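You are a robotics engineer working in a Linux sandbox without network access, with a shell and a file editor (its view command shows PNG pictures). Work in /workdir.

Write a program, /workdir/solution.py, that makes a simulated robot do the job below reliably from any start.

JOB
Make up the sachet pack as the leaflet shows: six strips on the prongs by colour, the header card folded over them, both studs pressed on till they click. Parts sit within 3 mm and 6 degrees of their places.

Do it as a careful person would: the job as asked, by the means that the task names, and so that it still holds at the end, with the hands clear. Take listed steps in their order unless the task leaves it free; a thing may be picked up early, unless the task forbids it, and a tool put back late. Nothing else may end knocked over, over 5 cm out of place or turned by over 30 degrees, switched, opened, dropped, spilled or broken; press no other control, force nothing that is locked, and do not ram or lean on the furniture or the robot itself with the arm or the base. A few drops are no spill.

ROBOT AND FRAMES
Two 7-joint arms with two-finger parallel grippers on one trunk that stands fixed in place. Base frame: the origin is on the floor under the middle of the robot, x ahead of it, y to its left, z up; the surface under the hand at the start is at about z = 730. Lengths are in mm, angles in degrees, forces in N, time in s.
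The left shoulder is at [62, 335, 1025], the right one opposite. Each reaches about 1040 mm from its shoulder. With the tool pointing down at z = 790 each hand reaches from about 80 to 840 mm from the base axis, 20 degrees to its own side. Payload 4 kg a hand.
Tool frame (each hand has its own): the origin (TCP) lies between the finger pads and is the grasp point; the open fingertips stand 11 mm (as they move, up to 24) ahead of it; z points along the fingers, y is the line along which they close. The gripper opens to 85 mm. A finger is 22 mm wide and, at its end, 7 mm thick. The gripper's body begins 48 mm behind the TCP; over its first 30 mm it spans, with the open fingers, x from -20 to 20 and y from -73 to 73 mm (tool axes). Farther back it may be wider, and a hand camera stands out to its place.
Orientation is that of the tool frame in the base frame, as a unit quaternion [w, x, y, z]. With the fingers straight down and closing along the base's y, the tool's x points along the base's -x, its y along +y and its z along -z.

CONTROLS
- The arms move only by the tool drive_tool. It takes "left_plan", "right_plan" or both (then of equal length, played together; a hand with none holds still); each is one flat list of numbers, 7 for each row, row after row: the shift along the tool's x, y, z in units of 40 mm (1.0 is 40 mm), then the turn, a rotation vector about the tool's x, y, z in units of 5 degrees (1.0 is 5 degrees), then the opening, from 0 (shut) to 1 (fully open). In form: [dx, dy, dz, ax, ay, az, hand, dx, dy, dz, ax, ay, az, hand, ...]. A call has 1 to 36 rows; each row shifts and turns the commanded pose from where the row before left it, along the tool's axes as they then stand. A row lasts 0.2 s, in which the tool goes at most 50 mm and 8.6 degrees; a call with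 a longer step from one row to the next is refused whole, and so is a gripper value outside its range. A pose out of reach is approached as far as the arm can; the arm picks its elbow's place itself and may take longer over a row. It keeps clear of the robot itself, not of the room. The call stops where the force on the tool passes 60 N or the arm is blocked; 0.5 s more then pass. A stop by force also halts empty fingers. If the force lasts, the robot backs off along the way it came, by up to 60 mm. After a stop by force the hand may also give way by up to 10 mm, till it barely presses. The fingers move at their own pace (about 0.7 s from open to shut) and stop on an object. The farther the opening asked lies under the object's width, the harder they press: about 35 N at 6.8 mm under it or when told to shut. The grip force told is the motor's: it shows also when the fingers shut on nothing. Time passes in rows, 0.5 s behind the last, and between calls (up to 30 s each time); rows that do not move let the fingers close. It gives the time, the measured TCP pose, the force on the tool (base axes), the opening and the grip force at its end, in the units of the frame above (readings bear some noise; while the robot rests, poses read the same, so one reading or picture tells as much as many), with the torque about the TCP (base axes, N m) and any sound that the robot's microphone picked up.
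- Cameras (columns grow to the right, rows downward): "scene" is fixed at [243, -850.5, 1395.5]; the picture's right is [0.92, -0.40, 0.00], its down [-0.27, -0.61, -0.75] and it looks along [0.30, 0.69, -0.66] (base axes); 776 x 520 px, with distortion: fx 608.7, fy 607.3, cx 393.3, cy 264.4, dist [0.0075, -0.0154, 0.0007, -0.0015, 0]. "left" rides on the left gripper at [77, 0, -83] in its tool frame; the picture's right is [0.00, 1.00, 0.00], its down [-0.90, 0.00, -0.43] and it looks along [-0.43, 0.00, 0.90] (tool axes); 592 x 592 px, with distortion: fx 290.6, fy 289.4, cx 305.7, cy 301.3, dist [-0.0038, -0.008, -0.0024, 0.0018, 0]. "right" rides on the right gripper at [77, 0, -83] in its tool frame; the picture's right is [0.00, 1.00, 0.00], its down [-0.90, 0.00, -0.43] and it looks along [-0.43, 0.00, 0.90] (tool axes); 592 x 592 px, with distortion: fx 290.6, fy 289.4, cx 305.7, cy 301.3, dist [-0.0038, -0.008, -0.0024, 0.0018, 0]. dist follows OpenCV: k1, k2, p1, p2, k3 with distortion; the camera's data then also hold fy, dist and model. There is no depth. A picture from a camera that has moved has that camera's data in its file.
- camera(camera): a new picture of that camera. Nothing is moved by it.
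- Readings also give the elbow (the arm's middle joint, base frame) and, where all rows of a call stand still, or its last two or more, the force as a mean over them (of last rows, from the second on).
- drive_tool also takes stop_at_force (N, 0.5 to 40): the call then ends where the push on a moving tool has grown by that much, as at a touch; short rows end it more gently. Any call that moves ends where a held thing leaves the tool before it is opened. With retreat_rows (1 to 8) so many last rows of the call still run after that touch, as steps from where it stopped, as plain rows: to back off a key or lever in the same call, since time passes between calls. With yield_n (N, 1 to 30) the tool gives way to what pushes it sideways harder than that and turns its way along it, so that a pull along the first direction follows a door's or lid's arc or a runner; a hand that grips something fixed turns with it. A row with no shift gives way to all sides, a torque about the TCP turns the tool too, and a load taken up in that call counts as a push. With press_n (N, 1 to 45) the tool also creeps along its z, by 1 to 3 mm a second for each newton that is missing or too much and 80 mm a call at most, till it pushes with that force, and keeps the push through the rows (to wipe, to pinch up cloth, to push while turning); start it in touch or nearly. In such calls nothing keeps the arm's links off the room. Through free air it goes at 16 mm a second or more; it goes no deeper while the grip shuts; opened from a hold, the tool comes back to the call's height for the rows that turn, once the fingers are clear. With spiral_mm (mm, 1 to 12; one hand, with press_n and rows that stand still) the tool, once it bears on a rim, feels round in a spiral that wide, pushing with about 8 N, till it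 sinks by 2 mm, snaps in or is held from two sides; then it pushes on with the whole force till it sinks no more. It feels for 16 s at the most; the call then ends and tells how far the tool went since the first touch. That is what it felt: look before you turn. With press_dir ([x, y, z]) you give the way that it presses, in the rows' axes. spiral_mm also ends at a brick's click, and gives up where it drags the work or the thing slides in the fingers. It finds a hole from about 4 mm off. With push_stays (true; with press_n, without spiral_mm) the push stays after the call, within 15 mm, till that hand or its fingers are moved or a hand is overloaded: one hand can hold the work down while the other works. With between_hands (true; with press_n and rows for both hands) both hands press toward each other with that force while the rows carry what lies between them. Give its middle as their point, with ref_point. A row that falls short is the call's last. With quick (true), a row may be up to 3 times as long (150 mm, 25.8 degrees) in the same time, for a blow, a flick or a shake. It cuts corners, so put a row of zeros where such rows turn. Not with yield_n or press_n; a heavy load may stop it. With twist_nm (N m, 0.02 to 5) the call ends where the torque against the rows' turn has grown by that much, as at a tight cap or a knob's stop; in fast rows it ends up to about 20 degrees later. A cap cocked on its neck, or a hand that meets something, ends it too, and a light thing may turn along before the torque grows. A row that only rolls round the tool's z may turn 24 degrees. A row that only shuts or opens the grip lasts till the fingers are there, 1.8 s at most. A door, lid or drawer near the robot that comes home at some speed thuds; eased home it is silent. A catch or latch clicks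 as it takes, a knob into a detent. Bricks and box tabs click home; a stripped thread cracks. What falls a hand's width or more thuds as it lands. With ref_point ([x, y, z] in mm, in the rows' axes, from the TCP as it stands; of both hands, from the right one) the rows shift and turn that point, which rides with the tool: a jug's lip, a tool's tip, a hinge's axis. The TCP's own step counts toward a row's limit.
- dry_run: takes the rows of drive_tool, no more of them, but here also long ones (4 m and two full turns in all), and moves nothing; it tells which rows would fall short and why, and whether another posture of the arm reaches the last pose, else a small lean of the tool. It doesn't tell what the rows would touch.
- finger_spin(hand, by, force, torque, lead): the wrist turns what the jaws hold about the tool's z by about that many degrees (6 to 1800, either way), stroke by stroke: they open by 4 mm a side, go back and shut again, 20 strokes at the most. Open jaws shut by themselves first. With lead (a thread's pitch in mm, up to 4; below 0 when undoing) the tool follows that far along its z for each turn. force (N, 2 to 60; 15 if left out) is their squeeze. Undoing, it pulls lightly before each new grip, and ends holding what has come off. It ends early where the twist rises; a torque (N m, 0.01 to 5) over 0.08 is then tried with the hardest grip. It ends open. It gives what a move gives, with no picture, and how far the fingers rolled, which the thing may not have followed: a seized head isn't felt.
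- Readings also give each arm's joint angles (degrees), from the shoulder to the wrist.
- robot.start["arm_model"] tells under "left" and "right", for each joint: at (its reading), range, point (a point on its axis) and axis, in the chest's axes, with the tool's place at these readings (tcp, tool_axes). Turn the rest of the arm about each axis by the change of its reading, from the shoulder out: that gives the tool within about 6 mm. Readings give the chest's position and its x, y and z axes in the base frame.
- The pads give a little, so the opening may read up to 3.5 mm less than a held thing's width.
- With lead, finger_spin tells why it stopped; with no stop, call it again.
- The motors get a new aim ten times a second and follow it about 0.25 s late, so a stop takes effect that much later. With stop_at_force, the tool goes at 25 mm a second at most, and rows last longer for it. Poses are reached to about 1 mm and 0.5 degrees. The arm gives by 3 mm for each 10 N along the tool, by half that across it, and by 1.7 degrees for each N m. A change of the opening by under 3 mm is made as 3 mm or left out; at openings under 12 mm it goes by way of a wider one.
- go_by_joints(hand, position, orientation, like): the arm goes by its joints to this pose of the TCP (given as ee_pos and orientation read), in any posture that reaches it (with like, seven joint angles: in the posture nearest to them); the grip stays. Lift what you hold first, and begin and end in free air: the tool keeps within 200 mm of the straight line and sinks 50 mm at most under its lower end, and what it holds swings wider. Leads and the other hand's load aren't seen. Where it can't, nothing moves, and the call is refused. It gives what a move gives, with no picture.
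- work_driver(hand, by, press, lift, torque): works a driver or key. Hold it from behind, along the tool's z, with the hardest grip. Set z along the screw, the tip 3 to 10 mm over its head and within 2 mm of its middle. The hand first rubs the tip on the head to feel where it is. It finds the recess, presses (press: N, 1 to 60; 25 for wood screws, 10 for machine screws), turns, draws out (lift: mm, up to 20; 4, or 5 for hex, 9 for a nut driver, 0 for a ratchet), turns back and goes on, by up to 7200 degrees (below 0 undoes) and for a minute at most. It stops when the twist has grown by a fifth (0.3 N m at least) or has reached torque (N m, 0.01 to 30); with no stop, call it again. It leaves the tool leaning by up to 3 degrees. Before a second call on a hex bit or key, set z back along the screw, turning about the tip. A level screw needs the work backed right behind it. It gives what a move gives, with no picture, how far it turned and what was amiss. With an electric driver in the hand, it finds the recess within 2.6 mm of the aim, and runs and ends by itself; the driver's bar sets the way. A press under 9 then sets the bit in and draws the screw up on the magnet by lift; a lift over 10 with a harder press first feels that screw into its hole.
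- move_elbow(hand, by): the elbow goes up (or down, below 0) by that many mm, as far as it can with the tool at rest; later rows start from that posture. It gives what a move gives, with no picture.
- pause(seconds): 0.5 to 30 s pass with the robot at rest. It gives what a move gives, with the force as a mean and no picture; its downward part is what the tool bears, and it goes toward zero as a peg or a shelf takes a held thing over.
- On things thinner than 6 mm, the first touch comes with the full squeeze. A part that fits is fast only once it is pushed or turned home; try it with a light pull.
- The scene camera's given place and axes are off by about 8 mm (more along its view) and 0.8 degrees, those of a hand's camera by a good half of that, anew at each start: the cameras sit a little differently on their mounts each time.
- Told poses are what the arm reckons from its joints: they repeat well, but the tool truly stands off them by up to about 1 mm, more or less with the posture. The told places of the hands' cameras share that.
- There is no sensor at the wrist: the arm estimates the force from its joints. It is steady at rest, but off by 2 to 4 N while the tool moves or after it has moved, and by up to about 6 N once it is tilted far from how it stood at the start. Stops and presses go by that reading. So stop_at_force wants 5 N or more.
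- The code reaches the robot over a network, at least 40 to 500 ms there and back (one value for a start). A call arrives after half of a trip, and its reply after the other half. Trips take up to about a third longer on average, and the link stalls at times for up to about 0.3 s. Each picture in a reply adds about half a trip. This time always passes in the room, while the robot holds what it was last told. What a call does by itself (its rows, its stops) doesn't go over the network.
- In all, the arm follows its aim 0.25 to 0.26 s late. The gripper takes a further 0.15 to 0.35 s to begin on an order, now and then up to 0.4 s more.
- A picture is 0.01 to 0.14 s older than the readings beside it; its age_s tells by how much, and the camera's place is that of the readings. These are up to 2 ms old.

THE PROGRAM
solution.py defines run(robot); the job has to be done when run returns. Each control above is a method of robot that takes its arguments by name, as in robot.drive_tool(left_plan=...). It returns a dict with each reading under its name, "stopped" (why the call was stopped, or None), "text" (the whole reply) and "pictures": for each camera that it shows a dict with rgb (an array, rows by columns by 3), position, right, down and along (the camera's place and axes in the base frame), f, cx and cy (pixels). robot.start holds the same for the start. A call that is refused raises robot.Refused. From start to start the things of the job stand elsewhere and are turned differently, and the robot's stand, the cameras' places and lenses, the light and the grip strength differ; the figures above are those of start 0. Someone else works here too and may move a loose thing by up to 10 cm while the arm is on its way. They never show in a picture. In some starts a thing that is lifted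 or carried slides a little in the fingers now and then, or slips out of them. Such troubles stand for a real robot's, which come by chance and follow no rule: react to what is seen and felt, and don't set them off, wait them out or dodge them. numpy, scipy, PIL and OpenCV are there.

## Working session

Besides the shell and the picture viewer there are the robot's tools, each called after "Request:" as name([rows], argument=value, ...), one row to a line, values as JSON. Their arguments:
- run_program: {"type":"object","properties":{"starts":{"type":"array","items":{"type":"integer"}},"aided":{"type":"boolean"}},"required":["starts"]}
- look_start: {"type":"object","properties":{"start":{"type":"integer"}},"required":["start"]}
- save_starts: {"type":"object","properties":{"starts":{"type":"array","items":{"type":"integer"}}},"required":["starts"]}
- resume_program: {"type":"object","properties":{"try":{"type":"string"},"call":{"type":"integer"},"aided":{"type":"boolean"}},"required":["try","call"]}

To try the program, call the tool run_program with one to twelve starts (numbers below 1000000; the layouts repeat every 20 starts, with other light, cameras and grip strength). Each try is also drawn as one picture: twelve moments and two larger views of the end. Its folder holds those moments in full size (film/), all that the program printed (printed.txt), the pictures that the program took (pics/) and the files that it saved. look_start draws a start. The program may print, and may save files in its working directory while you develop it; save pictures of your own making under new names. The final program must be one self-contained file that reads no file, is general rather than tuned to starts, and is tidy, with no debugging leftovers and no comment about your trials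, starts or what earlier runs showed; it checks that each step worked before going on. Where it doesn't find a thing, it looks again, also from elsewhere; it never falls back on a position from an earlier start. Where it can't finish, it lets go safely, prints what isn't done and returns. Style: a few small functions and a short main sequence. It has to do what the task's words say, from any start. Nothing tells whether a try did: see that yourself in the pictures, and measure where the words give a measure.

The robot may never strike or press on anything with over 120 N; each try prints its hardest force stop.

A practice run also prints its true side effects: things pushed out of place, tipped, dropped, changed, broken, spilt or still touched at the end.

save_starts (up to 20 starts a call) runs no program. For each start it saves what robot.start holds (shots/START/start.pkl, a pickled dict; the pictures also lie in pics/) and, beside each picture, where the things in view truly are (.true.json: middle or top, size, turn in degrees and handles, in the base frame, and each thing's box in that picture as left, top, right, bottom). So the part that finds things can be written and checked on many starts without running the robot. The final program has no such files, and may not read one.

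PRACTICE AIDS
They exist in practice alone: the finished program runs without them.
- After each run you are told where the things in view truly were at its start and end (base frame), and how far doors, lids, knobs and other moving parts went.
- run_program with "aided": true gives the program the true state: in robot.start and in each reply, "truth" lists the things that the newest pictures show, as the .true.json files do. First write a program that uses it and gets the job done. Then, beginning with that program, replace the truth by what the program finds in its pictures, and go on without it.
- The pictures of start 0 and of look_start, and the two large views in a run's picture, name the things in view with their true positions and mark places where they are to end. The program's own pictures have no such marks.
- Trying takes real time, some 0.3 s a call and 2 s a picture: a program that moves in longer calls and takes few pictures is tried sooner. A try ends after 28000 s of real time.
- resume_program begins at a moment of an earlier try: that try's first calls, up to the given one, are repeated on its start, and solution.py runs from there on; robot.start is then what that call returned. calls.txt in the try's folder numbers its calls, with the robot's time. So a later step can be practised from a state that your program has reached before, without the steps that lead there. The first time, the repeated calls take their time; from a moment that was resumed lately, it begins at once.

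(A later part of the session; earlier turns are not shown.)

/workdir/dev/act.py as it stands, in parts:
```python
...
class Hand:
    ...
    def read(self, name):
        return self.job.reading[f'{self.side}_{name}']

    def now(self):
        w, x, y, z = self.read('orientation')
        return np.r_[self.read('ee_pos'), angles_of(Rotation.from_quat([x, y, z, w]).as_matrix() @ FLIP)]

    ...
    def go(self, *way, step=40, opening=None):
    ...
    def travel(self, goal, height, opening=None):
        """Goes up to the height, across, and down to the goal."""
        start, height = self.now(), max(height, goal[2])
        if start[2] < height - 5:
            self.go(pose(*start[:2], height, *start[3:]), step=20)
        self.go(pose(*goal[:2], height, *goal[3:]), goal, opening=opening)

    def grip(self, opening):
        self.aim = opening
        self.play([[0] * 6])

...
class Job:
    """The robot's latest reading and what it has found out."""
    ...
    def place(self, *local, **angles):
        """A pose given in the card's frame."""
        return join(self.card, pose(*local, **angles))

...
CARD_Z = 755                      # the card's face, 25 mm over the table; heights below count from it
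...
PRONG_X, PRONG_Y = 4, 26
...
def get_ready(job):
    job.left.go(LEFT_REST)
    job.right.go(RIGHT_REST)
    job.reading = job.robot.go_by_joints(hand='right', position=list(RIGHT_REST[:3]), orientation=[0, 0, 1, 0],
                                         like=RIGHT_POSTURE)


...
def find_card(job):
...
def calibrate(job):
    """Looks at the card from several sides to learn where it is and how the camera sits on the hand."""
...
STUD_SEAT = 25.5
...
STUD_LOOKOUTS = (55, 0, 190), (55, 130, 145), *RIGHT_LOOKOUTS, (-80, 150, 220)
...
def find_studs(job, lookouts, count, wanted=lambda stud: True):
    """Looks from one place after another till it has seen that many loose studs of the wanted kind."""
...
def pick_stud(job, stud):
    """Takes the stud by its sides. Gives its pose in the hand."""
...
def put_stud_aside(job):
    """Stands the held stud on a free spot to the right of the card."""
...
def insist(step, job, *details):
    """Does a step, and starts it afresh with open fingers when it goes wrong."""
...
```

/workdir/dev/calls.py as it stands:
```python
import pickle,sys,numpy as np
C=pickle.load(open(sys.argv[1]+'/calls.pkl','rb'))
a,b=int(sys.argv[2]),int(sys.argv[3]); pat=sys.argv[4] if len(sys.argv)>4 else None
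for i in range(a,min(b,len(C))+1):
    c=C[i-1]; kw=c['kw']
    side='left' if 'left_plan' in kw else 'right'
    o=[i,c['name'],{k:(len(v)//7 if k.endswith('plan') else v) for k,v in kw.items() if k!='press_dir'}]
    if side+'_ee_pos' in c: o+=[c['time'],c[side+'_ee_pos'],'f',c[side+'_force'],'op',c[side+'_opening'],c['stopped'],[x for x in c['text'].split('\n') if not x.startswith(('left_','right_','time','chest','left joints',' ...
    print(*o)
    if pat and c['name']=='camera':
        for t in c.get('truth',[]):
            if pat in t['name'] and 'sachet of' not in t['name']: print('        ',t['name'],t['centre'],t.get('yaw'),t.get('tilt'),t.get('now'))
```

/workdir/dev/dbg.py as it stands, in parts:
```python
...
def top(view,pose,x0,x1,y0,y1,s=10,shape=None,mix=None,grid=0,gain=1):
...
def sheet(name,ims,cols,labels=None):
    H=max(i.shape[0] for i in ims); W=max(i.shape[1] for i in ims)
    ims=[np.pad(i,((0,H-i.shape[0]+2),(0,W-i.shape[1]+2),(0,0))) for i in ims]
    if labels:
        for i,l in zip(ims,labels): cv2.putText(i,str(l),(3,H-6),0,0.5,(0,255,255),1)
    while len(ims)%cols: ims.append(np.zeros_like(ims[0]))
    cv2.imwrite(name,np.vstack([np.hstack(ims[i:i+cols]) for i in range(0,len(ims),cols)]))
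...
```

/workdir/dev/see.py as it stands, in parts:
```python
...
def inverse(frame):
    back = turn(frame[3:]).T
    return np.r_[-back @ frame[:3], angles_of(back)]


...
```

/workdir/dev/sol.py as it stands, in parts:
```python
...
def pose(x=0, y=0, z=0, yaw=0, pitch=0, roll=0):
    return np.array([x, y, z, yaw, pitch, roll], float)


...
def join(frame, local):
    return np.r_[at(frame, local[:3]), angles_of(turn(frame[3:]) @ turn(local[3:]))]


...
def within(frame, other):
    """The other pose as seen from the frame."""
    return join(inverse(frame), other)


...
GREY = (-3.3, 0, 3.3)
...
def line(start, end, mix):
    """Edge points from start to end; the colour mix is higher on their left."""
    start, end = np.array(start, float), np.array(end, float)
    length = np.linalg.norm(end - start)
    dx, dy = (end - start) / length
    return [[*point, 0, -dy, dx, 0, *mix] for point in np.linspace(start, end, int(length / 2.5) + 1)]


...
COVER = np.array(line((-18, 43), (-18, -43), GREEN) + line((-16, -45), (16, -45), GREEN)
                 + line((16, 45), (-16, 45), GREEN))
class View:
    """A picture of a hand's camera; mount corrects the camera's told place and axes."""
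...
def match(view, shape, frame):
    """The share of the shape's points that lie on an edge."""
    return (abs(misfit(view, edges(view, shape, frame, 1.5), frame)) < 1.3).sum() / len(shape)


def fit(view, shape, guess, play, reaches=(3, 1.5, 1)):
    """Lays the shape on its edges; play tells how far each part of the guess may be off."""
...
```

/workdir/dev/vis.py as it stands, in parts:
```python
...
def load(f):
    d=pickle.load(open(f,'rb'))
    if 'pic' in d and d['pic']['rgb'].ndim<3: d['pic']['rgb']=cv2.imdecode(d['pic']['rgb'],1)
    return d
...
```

```bash
cd /workdir; python dev/calls.py runs/015_start42 54 58 | cut -c1-330; python dev/calls.py runs/015_start42 109 114 | cut -c1-330;  python dev/calls.py runs/015_start28 118 123 | cut -c1-330; python - <<'E'
import pickle
C=pickle.load(open('runs/015_start42/calls.pkl','rb'))
for i in (55,56,57,110,111,112,113): print(i, C[i-1]['name'], C[i-1].get('right_finger_force'), C[i-1].get('right_opening'))
print(C[56]['text'])
E
ls runs/015_start42; cat runs/015_start42/printed.txt
```

```text
54 drive_tool {'right_plan': 1} 90.8 [436.4, -423.7, 773.8] f [-1.7, -1.2, -1.8] op 31.9 None []
55 drive_tool {'right_plan': 1} 92.1 [436.4, -423.7, 773.8] f [-1.6, -1.2, -1.9] op 29.9 None []
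56 camera {'camera': 'right'}
57 drive_tool {'right_plan': 6} 94.4 [436.4, -424.0, 913.5] f [0.2, -1.8, -0.6] op 26.8 stopped in row 6 (right hand): the held thing left the tool; the commanded pose is now the measured one ['heard: thud', 'stopped in row 6 (right hand): the held thing left the tool; the commanded pose is now the measured one']
58 drive_tool {'right_plan': 1} 95.7 [436.3, -423.9, 913.5] f [0.1, -1.7, -0.4] op 42.0 None []
109 drive_tool {'right_plan': 1} 170.2 [436.6, -491.2, 773.8] f [0.7, -2.2, -1.6] op 32.3 None []
110 drive_tool {'right_plan': 1} 171.5 [436.6, -491.2, 773.8] f [0.7, -2.2, -1.6] op 29.9 None []
111 camera {'camera': 'right'}
112 drive_tool {'right_plan': 6} 173.8 [436.4, -492.2, 915.0] f [0.3, -0.5, -1.7] op 29.9 None []
113 drive_tool {'right_plan': 10} 175.2 [415.7, -410.6, 915.0] f [-1.3, 0.1, -0.2] op 27.5 stopped in row 4 (right hand): the held thing left the tool; the commanded pose is now the measured one ['stopped in row 4 (right hand): the held thing left the tool; the commanded pose is now the measured one']
114 drive_tool {'right_plan': 1} 176.7 [415.9, -410.6, 915.2] f [-0.9, -1.6, -0.5] op 42.5 None []
118 drive_tool {'right_plan': 1} 148.8 [436.5, 29.9, 774.2] f [-0.3, -0.4, -0.6] op 31.6 None []
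119 drive_tool {'right_plan': 1} 150.0 [436.5, 29.9, 774.2] f [-0.2, -0.4, -0.6] op 30.0 None []
120 camera {'camera': 'right'}
121 drive_tool {'right_plan': 6} 152.1 [435.3, 30.1, 915.6] f [2.1, 0.6, 0.1] op 30.0 None []
122 drive_tool {'right_plan': 10} 153.3 [409.2, -67.3, 915.8] f [1.4, -1.3, 1.5] op 26.9 stopped in row 5 (right hand): the held thing left the tool; the commanded pose is now the measured one ['heard: thud', 'stopped in row 5 (right hand): the held thing left the tool; the commanded pose is now the measured one']
123 drive_tool {'right_plan': 1} 154.5 [409.5, -67.6, 915.9] f [0.7, -0.4, 0.2] op 41.7 None []
55 drive_tool 7.1 29.9
56 camera None None
57 drive_tool 0.1 26.8
110 drive_tool 7.9 29.9
111 camera None None
112 drive_tool 7.5 29.9
113 drive_tool 0.0 27.5
time: 94.4
left_ee_pos: [399.5, 329.4, 1049.6]
left_orientation: [0.0, 0.001, 1.0, 0.001]
left_force: [0.2, -0.1, -0.2]
left_wrist_torque: [0.05, 0.03, -0.09]
left_opening: 85.1
left_finger_force: 0.0
left_joint angles: [-31.2, 7.1, -34.9, 99.7, 4.3, 74.5, 175.4]
left_elbow: [98.0, 361.0, 1443.0]
right_ee_pos: [436.4, -424.0, 913.5]
right_orientation: [0.0, -0.001, 1.0, -0.005]
right_force: [0.2, -1.8, -0.6]
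right_wrist_torque: [0.31, -0.06, 0.17]
right_opening: 26.8
right_finger_force: 0.1
right_joint angles: [-53.2, 31.3, -57.1, 107.8, 31.7, 58.1, 162.4]
right_elbow: [182.1, -506.0, 1386.9]
right joints allow a turn about the tool's z of: [360.0, -50.0]
chest position: [0.1, -0.1, 1024.8]
chest axes: [[1.0, 0.0, 0.0], [0.0, 1.0, 0.0], [0.0, 0.0, 1.0]]
heard: thud
stopped in row 6 (right hand): the held thing left the tool; the commanded pose is now the measured one
calls.pkl
calls.txt
film
film.png
log.txt
pics
printed.txt
solution.py
retries 2
```

View /workdir/runs/015_start42/film.png

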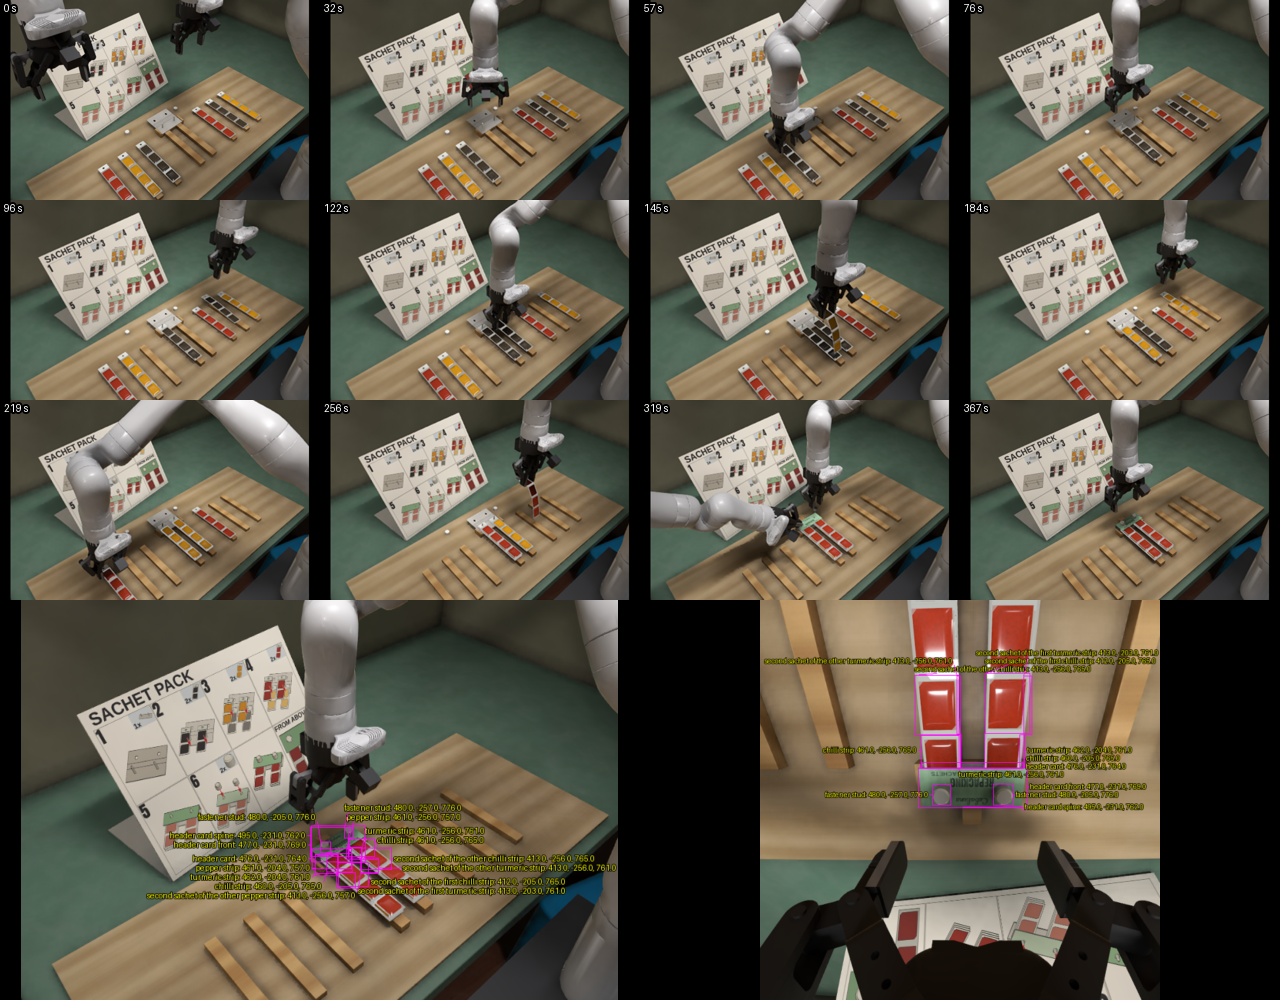

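```bash
cd /workdir; python - <<'E'
import pickle,re
for s in (25,31,37,42,38,28):
    C=pickle.load(open(f'runs/015_start{s}/calls.pkl','rb'))
    L=open(f'runs/015_start{s}/log.txt').read().split('\n')
    first=int([l for l in L if ' cover ' in l][0].split()[0])
    out=[];prev=None
    for i in range(first,len(C)+1):
        c=C[i-1]
        tag=''
        if 'left_plan' in c['kw']: tag='L'
        if 'snap' in c.get('text',''): tag='SNAP'
        if tag: out.append(tag)
        if c['name']=='camera':
            t={t['name']:t for t in c.get('truth',[])}
            if 'header card spine' in t and 'header card front' in t:
                v=(t['header card spine'].get('now'),t['header card front'].get('now'))
                if v!=prev: out.append(f'{i}:{v}')
                prev=v
    print(s,' '.join(out))
E
grep -h "in hand" runs/015_*/log.txt | cut -c1-90 | head -50
```

```text
25 172:(97.5, 83.7) L 175:(87.6, 93.7) L 178:(79.9, 101.1) L 181:(80.0, 101.1) L L 187:(81.7, 99.5) 190:(82.2, 99.0) 192:(82.3, 98.9) 199:(82.2, 98.9) SNAP L L L 212:(89.8, 89.2) SNAP 229:(90.1, 89.0)
31 167:(97.5, 83.7) L 170:(95.6, 85.7) L 173:(86.6, 94.8) L L 179:(86.5, 94.9) 182:(86.5, 94.8) 184:(86.4, 94.9) 186:(86.5, 94.9) 191:(87.2, 94.2) SNAP L L L L 206:(93.7, 85.1) SNAP 223:(93.9, 85.1)
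37 182:(97.5, 83.6) L 185:(90.9, 90.5) 188:(90.9, 90.4) 190:(90.8, 90.6) 197:(90.6, 90.7) SNAP L L L 210:(93.9, 85.0) SNAP 227:(94.1, 84.8)
42 198:(97.5, 83.4) L 201:(88.8, 92.5) L 204:(85.5, 95.7) 207:(84.2, 96.9) 209:(83.6, 97.5) 211:(83.4, 97.7) 216:(82.8, 98.3) SNAP L L L L 232:(86.0, 92.9) SNAP 249:(86.4, 92.6)
38 185:(97.5, 83.6) L 188:(87.6, 93.7) 191:(85.4, 95.9) 193:(85.1, 96.2) 195:(85.0, 96.3) 199:(84.6, 96.7) 201:(84.3, 96.9) 203:(84.2, 97.1) 208:(83.0, 98.2) SNAP L L L 221:(86.5, 92.5) SNAP 239:(86.9, 92.2)
28 188:(97.5, 83.6) L 191:(93.5, 87.8) L 194:(92.2, 89.1) L 197:(89.4, 92.0) 200:(88.0, 93.4) 202:(87.2, 94.1) 209:(86.9, 94.5) SNAP L L L 222:(90.4, 88.7) SNAP 241:(90.6, 88.4)
39   in hand [ 32.72   1.11 -19.22   0.15   0.18  -0.18] 0.78
60   in hand [ 33.33   1.54 -19.04   0.41   0.24   0.03] 0.84
81   in hand [ 33.54   1.1  -20.17   0.04  -0.85   0.51] 0.73
102   in hand [ 33.     1.8  -19.28   0.78   0.48   0.35] 0.75
123   in hand [ 33.83   0.7  -19.35  -0.85  -0.9    0.12] 0.77
146   in hand [ 32.74   1.1  -18.86   0.18  -0.09   0.78] 0.76
39   in hand [ 33.79   0.04 -20.32   0.12   0.35   0.07] 0.77
59   in hand [ 34.49   0.35 -18.4    0.3   -3.76  -0.42] 0.81
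81   in hand [ 34.35   0.02 -20.5   -0.    -0.15   0.31] 0.75
102   in hand [ 34.22  -0.14 -17.29   0.18  -2.59  -0.28] 0.73
138   in hand [ 33.31   0.14 -20.33   0.22  -0.03  -0.03] 0.76
160   in hand [ 34.98  -0.37 -21.9   -0.01  -0.61   0.61] 0.79
39   in hand [ 34.03   0.02 -19.97   0.65   0.12   0.61] 0.77
60   in hand [ 34.11  -0.22 -19.04  -0.21   0.    -0.68] 0.86
80   in hand [ 33.25  -0.25 -19.77  -0.19   0.07  -0.51] 0.77
100   in hand [ 33.61  -0.57 -19.18  -0.08  -0.25  -0.16] 0.84
120   in hand [ 33.52  -0.12 -19.86  -0.3    0.5   -0.74] 0.77
141   in hand [ 33.89  -0.48 -20.77  -0.03   0.39  -0.17] 0.77
39   in hand [ 35.39   1.19 -19.63   0.26  -0.12   0.79] 0.74
59   in hand [ 33.16   0.69 -19.44   0.37   0.26  -0.22] 0.75
79   in hand [ 32.97   0.22 -20.48   0.23   0.19  -0.62] 0.77
100   in hand [ 33.08   0.44 -20.69  -0.2    0.5    0.06] 0.75
120   in hand [ 34.31   0.71 -18.9    0.03  -2.28  -0.45] 0.70
141   in hand [ 34.16   0.67 -20.17   0.58  -0.54   0.27] 0.82
39   in hand [ 32.97  -0.52 -19.35  -0.53  -0.04   0.46] 0.85
59   in hand [ 33.78  -0.22 -19.5    0.14  -0.41   0.53] 0.82
79   in hand [ 33.47  -0.56 -20.38  -0.28  -0.21  -0.44] 0.77
99   in hand [ 33.4   -0.31 -19.72  -0.13  -0.13   0.01] 0.77
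120   in hand [ 33.46  -0.65 -20.35  -0.44  -0.07  -0.23] 0.74
141   in hand [ 33.44  -0.14 -19.7    0.23  -0.05  -0.23] 0.75
39   in hand [ 33.39  -0.68 -18.84   0.05  -0.08   0.06] 0.83
73   in hand [ 34.47  -0.64 -20.34   0.11  -1.13  -0.64] 0.82
93   in hand [ 33.19  -0.89 -20.36  -0.08  -0.1   -0.38] 0.78
129   in hand [ 33.19  -0.06 -21.53   0.34   0.43   0.46] 0.77
150   in hand [ 33.4   -0.58 -19.93   0.03   0.08  -0.31] 0.75
171   in hand [ 32.59  -0.75 -18.78  -0.1    0.61   0.39] 0.73
```

```bash
cd /workdir; cat dev/mont.py dev/vis.py dev/dbg.py; python dev/mont.py /tmp/a.png 3 3 runs/015_start25/pics/187_right.png:200,130,410,290 runs/015_start31/pics/179_right.png:200,130,410,290 runs/015_start37/pics/185_right.png:200,130,410,290 runs/015_start25/pics/229_right.png:200,130,410,290 runs/015_start31/pics/223_right.png:200,130,410,290 runs/015_start42/pics/249_right.png:200,130,410,290
```

```text
from vis import load
import sys, pickle, numpy as np, cv2
# usage: mont.py out scale cols files...
out, sc, cols = sys.argv[1], float(sys.argv[2]), int(sys.argv[3])
ims=[]
for f in sys.argv[4:]:
    crop=None
    if ':' in f:
        f,c=f.split(':'); crop=list(map(int,c.split(',')))
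    im = load(f)['pic']['rgb'][:,:,::-1] if f.endswith('pkl') else cv2.imread(f)
    if crop: im=im[crop[1]:crop[3],crop[0]:crop[2]]
    im=cv2.resize(np.ascontiguousarray(im),None,fx=sc,fy=sc,interpolation=cv2.INTER_CUBIC if sc>1 else cv2.INTER_AREA)
    cv2.putText(im,f.split('/')[-1][:-4],(5,20),0,0.6,(0,255,255),2)
    ims.append(im)
H=max(i.shape[0] for i in ims); W=max(i.shape[1] for i in ims)
ims=[np.pad(i,((0,H-i.shape[0]),(0,W-i.shape[1]),(0,0))) for i in ims]
while len(ims)%cols: ims.append(np.zeros_like(ims[0]))
cv2.imwrite(out,np.vstack([np.hstack(ims[i:i+cols]) for i in range(0,len(ims),cols)]))
import pickle, numpy as np, cv2
def load(f):
    d=pickle.load(open(f,'rb'))
    if 'pic' in d and d['pic']['rgb'].ndim<3: d['pic']['rgb']=cv2.imdecode(d['pic']['rgb'],1)
    return d
def K(p): return np.array([[p['f'],0,p['cx']],[0,p['fy'],p['cy']],[0,0,1.]])
def axes(p): return np.array([p['right'],p['down'],p['along']],float)
def project(p,X):
    X=np.asarray(X,float); c=(X-p['position'])@axes(p).T
    x,y=c[...,0]/c[...,2],c[...,1]/c[...,2]
    k1,k2,p1,p2,k3=p['dist']; r2=x*x+y*y
    g=1+k1*r2+k2*r2*r2+k3*r2**3
    return np.stack([p['f']*(x*g+2*p1*x*y+p2*(r2+2*x*x))+p['cx'],p['fy']*(y*g+p1*(r2+2*y*y)+2*p2*x*y)+p['cy']],-1)
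def ray(p,uv):
    n=cv2.undistortPoints(np.array(uv,float).reshape(-1,1,2),K(p),np.array(p['dist'],float)).reshape(-1,2)
    d=np.c_[n,np.ones(len(n))]@axes(p)
    return d/np.linalg.norm(d,axis=1,keepdims=True)
def onz(p,uv,z):
    d=ray(p,uv); return p['position']+d*((z-p['position'][2])/d[:,2:3])
def topview(p,x0,x1,y0,y1,z,s=8,grid=10):
    xs=np.arange(x0,x1,1/s); ys=np.arange(y0,y1,1/s)
    X=np.stack([*np.meshgrid(xs,ys,indexing='ij'),np.full((len(xs),len(ys)),z)],-1)
    uv=project(p,X).astype(np.float32)
    im=cv2.remap(p['rgb'],uv[...,0],uv[...,1],cv2.INTER_CUBIC)[:,:,::-1].copy()
    if grid:
        for x in range(int(np.ceil(x0/grid))*grid,int(x1),grid):
            r=int((x-x0)*s); im[r,::3]=(255,255,0); cv2.putText(im,str(x),(0,r),0,0.4,(255,255,0),1)
        for y in range(int(np.ceil(y0/grid))*grid,int(y1),grid):
            c=int((y-y0)*s); im[::3,c]=(255,255,0); cv2.putText(im,str(y),(c,12),0,0.4,(255,255,0),1)
    return im
from see import *
from vis import load
np.set_printoptions(precision=2,suppress=True,linewidth=200)
def top(view,pose,x0,x1,y0,y1,s=10,shape=None,mix=None,grid=0,gain=1):
    xs=np.arange(x0,x1,1/s); ys=np.arange(y0,y1,1/s)
    X=np.stack([*np.meshgrid(xs,ys,indexing='ij'),np.zeros((len(xs),len(ys)))],-1)
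    c=view.colours(at(pose,X))
    if mix is None: im=np.clip((c-8)*gain,0,255).astype(np.uint8)[:,:,::-1].copy()
    else:
        v=c@mix/c.mean(2); im=cv2.cvtColor(np.clip((v-np.median(v))*70+128,0,255).astype(np.uint8),cv2.COLOR_GRAY2BGR)
    if grid:
        for x in range(int(np.ceil(x0/grid))*grid,int(x1),grid):
            r=int((x-x0)*s); im[r,::4]=(255,255,0); cv2.putText(im,str(x),(0,r),0,0.4,(255,255,0),1)
        for y in range(int(np.ceil(y0/grid))*grid,int(y1),grid):
            k=int((y-y0)*s); im[::4,k]=(255,255,0); cv2.putText(im,str(y),(k,12),0,0.4,(255,255,0),1)
    if shape is not None:
        for p in shape: cv2.circle(im,(int(round((p[1]-y0)*s)),int(round((p[0]-x0)*s))),1,(255,0,255),-1)
    return im
def sheet(name,ims,cols,labels=None):
    H=max(i.shape[0] for i in ims); W=max(i.shape[1] for i in ims)
    ims=[np.pad(i,((0,H-i.shape[0]+2),(0,W-i.shape[1]+2),(0,0))) for i in ims]
    if labels:
        for i,l in zip(ims,labels): cv2.putText(i,str(l),(3,H-6),0,0.5,(0,255,255),1)
    while len(ims)%cols: ims.append(np.zeros_like(ims[0]))
    cv2.imwrite(name,np.vstack([np.hstack(ims[i:i+cols]) for i in range(0,len(ims),cols)]))
def truth(d,name):
    return [t for t in d['truth'] if t['name']==name][ WARN:0@0.008] global loadsave.cpp:275 findDecoder imread_('runs/015_start25/pics/187_right.png'): can't open/read file: check file path/integrity
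Traceback (most recent call last):
  File "/workdir/dev/mont.py", line 11, in <module>
    if crop: im=im[crop[1]:crop[3],crop[0]:crop[2]]
                ~~^^^^^^^^^^^^^^^^^^^^^^^^^^^^^^^^^
TypeError: 'NoneType' object is not subscriptable
```

View /tmp/a.png

```text
The path /tmp/a.png does not exist. Please provide a valid path.
```

```bash
cd /workdir; for s in 25 42; do ls runs/015_start$s/pics | grep png | tr '\n' ' '; echo; done; sed -n '185,188p' runs/015_start25/calls.txt | cut -c1-150
```

```text
000_left.png 000_right.png 000_scene.png 006_right.png 008_right.png 010_right.png 014_right.png 017_right.png 021_right.png 024_right.png 027_right.png 031_right.png 033_right.png 036_right.png 040_right.png 045_right.png 053_right.png 056_right.png 059_right.png 061_right.png 066_right.png 071_right.png 078_right.png 082_right.png 084_right.png 087_right.png 091_right.png 096_right.png 104_right.png 107_right.png 110_right.png 112_right.png 117_right.png 122_right.png 128_right.png 132_right.png 135_right.png 137_right.png 141_right.png 146_right.png 155_right.png 158_right.png 161_right.png 163_right.png 167_right.png 172_right.png 177_right.png 181_right.png 201_right.png 204_right.png 207_right.png 211_right.png 214_right.png 217_right.png 220_right.png 222_right.png 224_right.png 230_right.png 244_right.png 246_right.png 248_right.png 254_right.png 262_right.png 
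000_left.png 000_right.png 000_scene.png 006_right.png 008_right.png 011_right.png 014_right.png 018_right.png 022_right.png 025_right.png 029_right.png 032_right.png 035_right.png 038_right.png 042_right.png 047_right.png 055_right.png 058_right.png 061_right.png 063_right.png 068_right.png 074_right.png 077_right.png 079_right.png 084_right.png 089_right.png 095_right.png 099_right.png 101_right.png 104_right.png 108_right.png 113_right.png 121_right.png 124_right.png 127_right.png 129_right.png 133_right.png 140_right.png 143_right.png 145_right.png 149_right.png 154_right.png 161_right.png 164_right.png 166_right.png 169_right.png 173_right.png 178_right.png 184_right.png 188_right.png 190_right.png 192_right.png 196_right.png 201_right.png 207_right.png 211_right.png 231_right.png 234_right.png 237_right.png 240_right.png 242_right.png 245_right.png 250_right.png 267_right.png 269_right.png 271_right.png 277_right.png 285_right.png 
185 242.6 s drive_tool
186 243.6 s drive_tool
187 243.7 s camera
188 245.1 s drive_tool
```

```bash
cd /workdir; cat runs/015_start25/pics/006_right.json; echo; grep -E "calibrate|follow" runs/015_start25/log.txt | head -3
```

```text
{"position": [353.1, -249.3, 1133.8], "right": [-0.0001, 1.0, 0.0008], "down": [0.9025, -0.0002, 0.4306], "along": [0.4306, 0.0008, -0.9025], "f": 290.6, "cx": 305.7, "cy": 301.3, "fy": 289.4, "dist": [-0.0038, -0.008, -0.0024, 0.0018, 0], "model": "radial", "age_s": 0.082}
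24 calibrate 7 0.49 [ 2.02  1.91 -2.77  0.38 -0.32 -0.37] [ 476.08 -178.83  755.     -0.03    0.      0.  ]
45 follow 0.03 0.87 [ 476.64 -178.77  755.     -0.01    0.      0.  ]
66 follow 0.17 0.81 [ 477.29 -179.17  755.     -0.03    0.      0.  ]
```

```bash
cd /workdir; cat > dev/rp.py <<'E'
"""Replay helpers: pictures of a run by call number."""
import sys, glob, json, pickle, re, numpy as np, cv2
sys.path.insert(0, '/workdir/dev')
import sol
from sol import *
from dbg import top, sheet
class Run:
    def __init__(s, name):
        s.dir = name if '/' in name else '/workdir/runs/' + name
        s.calls = pickle.load(open(s.dir + '/calls.pkl', 'rb'))
        s.log = open(s.dir + '/log.txt').read().split('\n')
        s.cams = [i + 1 for i, c in enumerate(s.calls) if c['name'] == 'camera']
        files = sorted(f for f in glob.glob(s.dir + '/pics/*.png') if '/000_' not in f)
        s.files = dict(zip(s.cams, files[-len(s.cams):]))
        l = [l for l in s.log if ' calibrate ' in l]
        s.mount = s.vecs(l[-1])[0] if l else pose()
    @staticmethod
    def vecs(l): return [np.array(v.split(), float) for v in re.findall(r'\[([-\d. e+]+)\]', l)]
    def card(s, call):
        l = [l for l in s.log if (' calibrate ' in l or ' follow ' in l or ' card ' in l[:12]) and int(l.split()[0]) <= call]
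        return s.vecs(l[-1])[-1]
    def at(s, word): return [int(l.split()[0]) for l in s.log if word in l]
    def pic(s, call):
        f = s.files[call]
        p = json.load(open(f[:-3] + 'json')); p = {k: np.array(v) if isinstance(v, list) else v for k, v in p.items()}
        p['rgb'] = cv2.imread(f)[:, :, ::-1].copy()
        return p
    def view(s, call): return View(s.pic(call), s.mount)
    def truth(s, call, pat=''): return [t for t in s.calls[call - 1].get('truth', []) if pat in t['name']]
E
cat > /tmp/t.py <<'E'
import sys; sys.path.insert(0,'/workdir/dev')
from rp import *
ims=[];lab=[]
for s in (25,31,37,42):
    r=Run(f'015_start{s}')
    for c in (r.at(' cover ')[-1], r.at(' final ')[0]):
        ims.append(top(r.view(c),r.card(c),-40,0,-52,52,s=6,grid=0)); lab.append(f'{s} {c} '+str(r.truth(c,'spine')[0]['now']))
sheet('/tmp/a.png',ims,2,lab)
E
python /tmp/t.py
```

```text
(no output)
```

View /tmp/a.png

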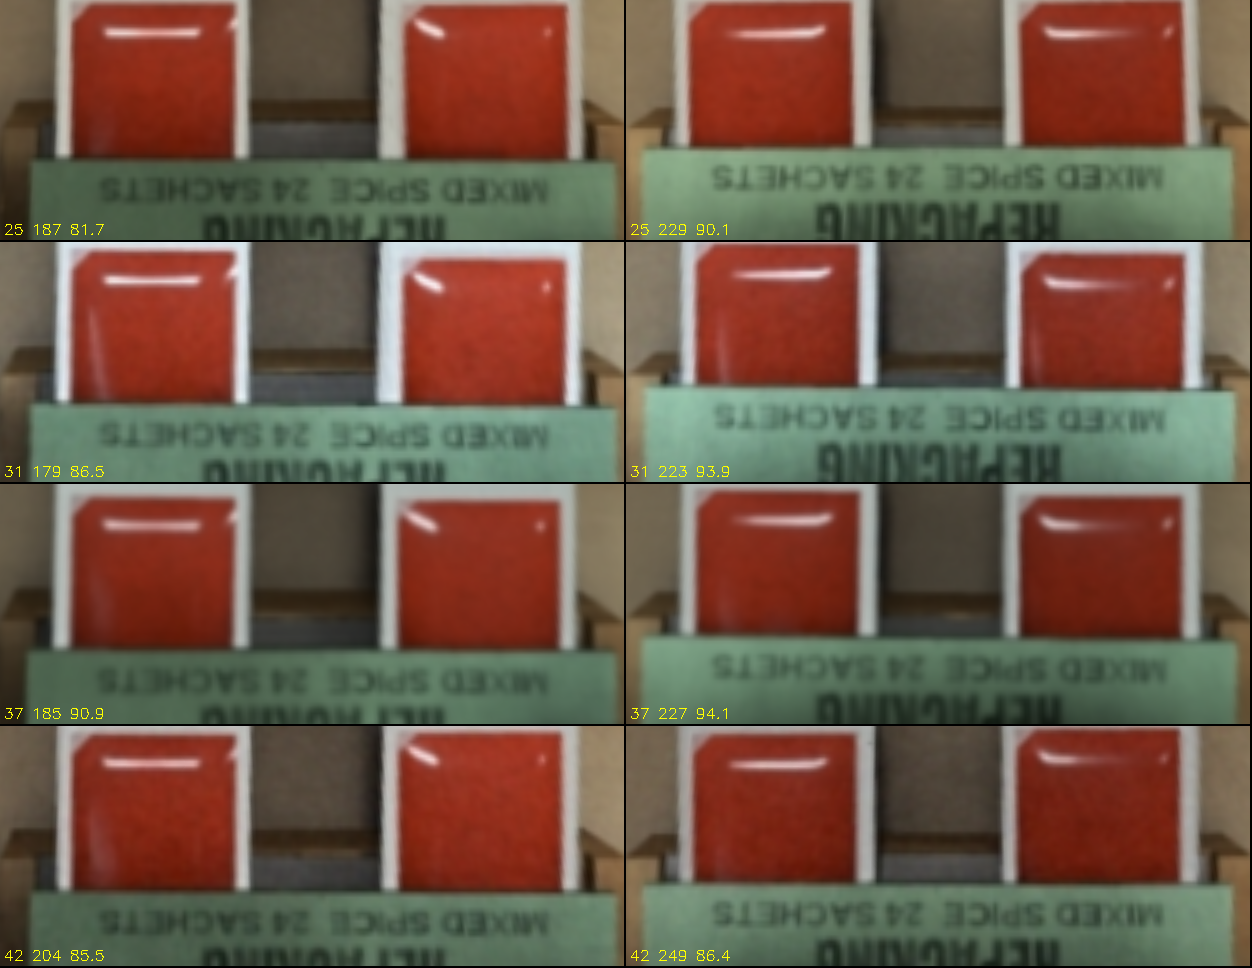

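```bash
cd /workdir; cat > /tmp/t.py <<'E'
import sys; sys.path.insert(0,'/workdir/dev')
from rp import *
BACK=np.array(line((-18,7.5),(-18,-7.5),GREY))
for s in (25,31,37,42,38,28):
    r=Run(f'015_start{s}')
    o=[]
    for c in r.at(' cover ')+r.at(' final '):
        v=r.view(c); card=r.card(c)
        home=join(card,pose(0,0,14.5))
        cover=fit(v,COVER,home,pose(3,3,0,2))
        back=fit(v,BACK,card,pose(3),(2,1,1))
        a=r.truth(c,'spine')[0]['now']
        cx,bx=within(card,cover)[0],within(card,back)[0]
        o.append('%.1f c%.2f b%.2f(%.1f) err %.1f'%(a,cx,bx,match(v,BACK,back),90-np.degrees((cx-bx)/14)-a))
    print(s,' | '.join(o))
E
python /tmp/t.py
```

```text
25 97.5 c-3.04 b-1.15(1.0) err 0.2 | 87.6 c-0.57 b-1.26(1.0) err -0.4 | 79.9 c1.19 b-1.25(1.0) err 0.1 | 80.0 c1.29 b-1.01(1.0) err 0.6 | 80.0 c0.87 b-1.29(1.0) err 1.2 | 81.7 c-0.10 b-2.00(1.0) err 0.6 | 90.1 c-1.02 b-0.97(1.0) err 0.1
31 97.5 c-1.93 b0.12(1.0) err 0.9 | 95.6 c-1.54 b-0.25(1.0) err -0.3 | 86.6 c0.89 b0.04(1.0) err -0.1 | 86.6 c0.84 b0.03(1.0) err 0.1 | 86.5 c0.44 b-0.29(1.0) err 0.5 | 93.9 c-1.30 b-0.29(1.0) err 0.2
37 97.5 c-2.01 b0.02(1.0) err 0.8 | 90.9 c-0.04 b0.38(1.0) err 0.8 | 94.1 c-1.05 b0.06(1.0) err 0.4
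42 97.5 c-2.37 b-0.49(1.0) err 0.2 | 88.8 c-0.32 b-0.25(1.0) err 1.5 | 85.5 c0.46 b-0.23(1.0) err 1.7 | 86.4 c0.16 b-0.75(1.0) err -0.1
38 97.5 c-2.71 b-0.36(1.0) err 2.1 | 87.6 c0.11 b-0.40(1.0) err 0.3 | 86.9 c0.51 b-0.10(1.0) err 0.6
28 97.5 c-2.38 b-0.16(1.0) err 1.6 | 93.5 c-0.72 b0.36(1.0) err 0.9 | 92.2 c-0.32 b0.42(1.0) err 0.8 | 89.4 c0.51 b0.73(1.0) err 1.5 | 90.6 c0.19 b-0.07(1.0) err -1.7
```

```bash
cd /workdir; cat dev/mk.sh; python - <<'E'
import sys; sys.path.insert(0,'/workdir/dev')
from rp import *
r=Run('015_start28')
for t in r.truth(125 if 125 in r.cams else [c for c in r.cams if c>122][0]): print(t)
print([l for l in r.log if 122<=int(l.split()[0] if l else 0)<=160])
E
```

```text
cd /workdir; cat dev/see.py dev/act.py dev/tail.py > solution.py; cp solution.py dev/sol.py; python -c "import solution"
{'name': 'pepper strip', 'centre': [460.0, -205.0, 757.0], 'size': [30.0, 56.0, 4.0], 'yaw': -90.0, 'tilt': 0, 'foot_top_z': [755.0, 759.0]}
{'name': 'pepper strip', 'centre': [460.0, -257.0, 757.0], 'size': [30.0, 56.0, 4.0], 'yaw': -90.0, 'tilt': 0, 'foot_top_z': [755.0, 759.0]}
{'name': 'turmeric strip', 'centre': [460.0, -204.0, 761.0], 'size': [30.0, 56.0, 4.0], 'yaw': -90.0, 'tilt': 0, 'foot_top_z': [759.0, 763.0]}
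{'name': 'turmeric strip', 'centre': [460.0, -256.0, 761.0], 'size': [30.0, 56.0, 4.0], 'yaw': -90.0, 'tilt': 0, 'foot_top_z': [759.0, 763.0]}
{'name': 'chilli strip', 'centre': [492.0, -26.0, 749.0], 'size': [30.0, 56.0, 4.0], 'yaw': -100.0, 'tilt': 24, 'foot_top_z': [739.0, 759.0]}
{'name': 'chilli strip', 'centre': [450.0, -355.0, 754.0], 'size': [30.0, 56.0, 4.0], 'yaw': -90.0, 'tilt': 0, 'foot_top_z': [752.0, 756.0]}
{'name': 'fastener stud', 'centre': [559.0, -94.0, 746.0], 'size': [15.0, 15.0, 12.0], 'yaw': 178.0, 'tilt': 0, 'foot_top_z': [740.0, 752.0]}
{'name': 'fastener stud', 'centre': [577.0, -368.0, 746.0], 'size': [15.0, 15.0, 12.0], 'yaw': 5.0, 'tilt': 0, 'foot_top_z': [740.0, 752.0]}
{'name': 'second sachet of the other turmeric strip', 'centre': [412.0, -256.0, 761.0], 'moves': 'turns', 'axis': [-0.01, -1.0, 0.0], 'pivot': [432.0, -256.0, 761.0], 'now': 0.0, 'shut_open': [-60.0, 60.0]}
{'name': 'second sachet of the first turmeric strip', 'centre': [412.0, -204.0, 761.0], 'moves': 'turns', 'axis': [0.0, -1.0, 0.0], 'pivot': [432.0, -204.0, 761.0], 'now': 0.0, 'shut_open': [-60.0, 60.0]}
{'name': 'third sachet of the other turmeric strip', 'centre': [372.0, -255.0, 761.0], 'moves': 'turns', 'axis': [-0.01, -1.0, 0.0], 'pivot': [392.0, -255.0, 761.0], 'now': -0.0, 'shut_open': [-60.0, 60.0]}
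{'name': 'third sachet of the first turmeric strip', 'centre': [372.0, -204.0, 761.0], 'moves': 'turns', 'axis': [0.0, -1.0, 0.0], 'pivot': [392.0, -204.0, 761.0], 'now': -0.0, 'shut_open': [-60.0, 60.0]}
{'name': 'second sachet of the first pepper strip', 'centre': [412.0, -205.0, 757.0], 'moves': 'turns', 'axis': [0.0, -1.0, 0.0], 'pivot': [432.0, -205.0, 757.0], 'now': 0.0, 'shut_open': [-60.0, 60.0]}
{'name': 'second sachet of the other pepper strip', 'centre': [412.0, -256.0, 757.0], 'moves': 'turns', 'axis': [0.0, -1.0, 0.0], 'pivot': [432.0, -256.0, 757.0], 'now': 0.0, 'shut_open': [-60.0, 60.0]}
{'name': 'header card', 'centre': [476.0, -230.0, 764.0], 'size': [90.0, 36.0, 26.0], 'yaw': -90.0, 'tilt': 0, 'foot_top_z': [751.0, 777.0]}
{'name': 'third sachet of the first pepper strip', 'centre': [372.0, -205.0, 757.0], 'moves': 'turns', 'axis': [0.0, -1.0, 0.0], 'pivot': [392.0, -205.0, 757.0], 'now': -0.0, 'shut_open': [-60.0, 60.0]}
["122    * ['heard: thud'] stopped in row 5 (right hand): the held thing left the tool; the commanded pose is now the measured one", '122 RETRY the part slipped out of the fingers', '128 strip [  -6.61 -124.59   -1.     -0.03    0.      0.  ]', '130 strip [  -6.34 -124.47   -1.     -0.03    0.      0.  ]', '134 held [ 33.11   0.35 -20.37   0.4    0.12  -0.11] [ 0.88 -0.02 -0.93 -0.01 -0.15  0.17]', '138   in hand [ 33.31   0.14 -20.33   0.22  -0.03  -0.03] 0.76', '139 thread 0.73', '143 follow 0.07 0.67 [ 476.03 -230.06  755.      0.23    0.      0.  ]', '143 on prong [-0.29 -0.41  0.   -0.27  0.    0.  ] 0.73 chilli', '150 strip [ 35.74 200.45  -6.85 -11.85   4.8  -22.8 ]', '152 strip [ 35.08 200.94  -6.87 -12.24   5.1  -23.54]', '156 held [ 34.81  -0.24 -22.39  -0.12  -0.8    0.67] [-0.  0. -0.  0.  0.  0.]', '160   in hand [ 34.98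  -0.37 -21.9   -0.01  -0.61   0.61] 0.79']
```

```bash
cd /workdir; cat > dev/tail.py <<'E'


# ---- dev only
import pickle, traceback, random
np.set_printoptions(precision=2, suppress=True, linewidth=200)
INJECT = dict(strip=0.6, stud=0.6)
_log = []
class _Proxy:
    def __init__(s, robot):
        s.r, s.start, s.Refused, s.calls = robot, robot.start, robot.Refused, []
        s.fuse, s.holding, s.rng = None, False, random.Random()
    def inject(s, kw):
        plan = np.reshape(kw['right_plan'], (-1, 7)).copy()
        if s.fuse is None or len(kw) > 1 or not plan[:, :6].any():
            return kw, False
        if s.fuse >= len(plan):
            s.fuse -= len(plan); return kw, False
        k, s.fuse = s.fuse, None
        plan = plan[:k + 4]; plan[k:, 6] = (s.width + 8) / 85
        return dict(right_plan=[float(v) for v in plan.ravel()]), True
    def __getattr__(s, name):
        def call(**kw):
            dropped = False
            if 'right_plan' in kw: kw, dropped = s.inject(kw)
            try:
                out = getattr(s.r, name)(**kw)
            except Exception as e:
                s.calls.append(dict(name=name, kw=kw, text='EXC %r' % e)); LOG('EXC', name, e); raise
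            if dropped: out['stopped'] = 'INJECTED: the held thing left the tool'
            s.calls.append(dict({k: v for k, v in out.items() if k != 'pictures'}, name=name, kw=kw))
            if 'right_plan' in kw:
                w = out['right_opening']
                holding = w > 10 and w > kw['right_plan'][-1] * 85 + 1.8 and not dropped
                if holding and not s.holding:
                    kind = 'strip' if w > 25 else 'stud'
                    s.width = w
                    s.fuse = s.rng.randrange(0, 26 if kind == 'strip' else 11) if s.rng.random() < INJECT[kind] else None
                if not holding: s.fuse = None
                s.holding = holding
            extra = [x for x in out['text'].split('\n') if x.startswith('heard')]
            if extra or out['stopped']: LOG('   *', extra, out['stopped'], out.get('right_ee_pos'))
            if dropped:
                s.pause(seconds=1.0)
                for t in s.camera(camera='scene').get('truth', []):
                    if 'size' in t and ('strip' in t['name'] or 'stud' in t['name']):
                        old = [o for o in s.before if o['name'] == t['name'] and np.abs(np.subtract(o['centre'], t['centre'])).max() < 2.5]
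                        if not old: LOG('LANDED', t['name'], t['centre'], t['yaw'], t['tilt'], t['foot_top_z'])
            return out
        return call
    @property
    def before(s):
        return [t for c in [s.start] + s.calls[:-1] for t in c.get('truth', []) if 'size' in t]
def LOG(*a):
    _log.append('%d ' % (len(_P.calls) if _P else 0) + ' '.join(('%.2f' % x) if isinstance(x, float) else str(x) for x in a))
_P = None
_run = run
def run(robot):
    global _P
    _P = _Proxy(robot); _log.clear()
    try:
        _run(_P)
    except Exception:
        LOG(traceback.format_exc()); print(traceback.format_exc()[-600:])
    open('log.txt', 'w').write('\n'.join(_log) + '\n')
    pickle.dump(_P.calls, open('calls.pkl', 'wb'))
    print('retries', sum('RETRY' in l for l in _log), 'injected', sum('INJECTED' in l for l in _log))
E
cat > dev/exp1.py <<'E'

def _run(robot):
    job = Job(robot)
    get_ready(job); find_card(job); calibrate(job)
    for layer in range(3):
        for side in 1, -1:
            try:
                insist(hang_strip, job, layer, side)
            except Trouble as t:
                LOG('GAVE UP', t)
                job.right.grip(50); job.right.go(job.right.now() + pose(z=60))
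    INJECT['stud'] = 1
    for k in range(8):
        try:
            studs = find_studs(job, STUD_LOOKOUTS, 2)
            if not studs: break
            held = pick_stud(job, studs[k % len(studs)])
            job.right.travel(join(job.place(PRONG_X, PRONG_Y, STUD_SEAT + 24), inverse(held)), CARD_Z + 67)
            put_stud_aside(job)
        except Trouble as t:
            LOG('RETRY', t); job.right.grip(30)
E
cat dev/see.py dev/act.py dev/tail.py dev/exp1.py > solution.py; python -c "import solution"
```

```text
(no output)
```

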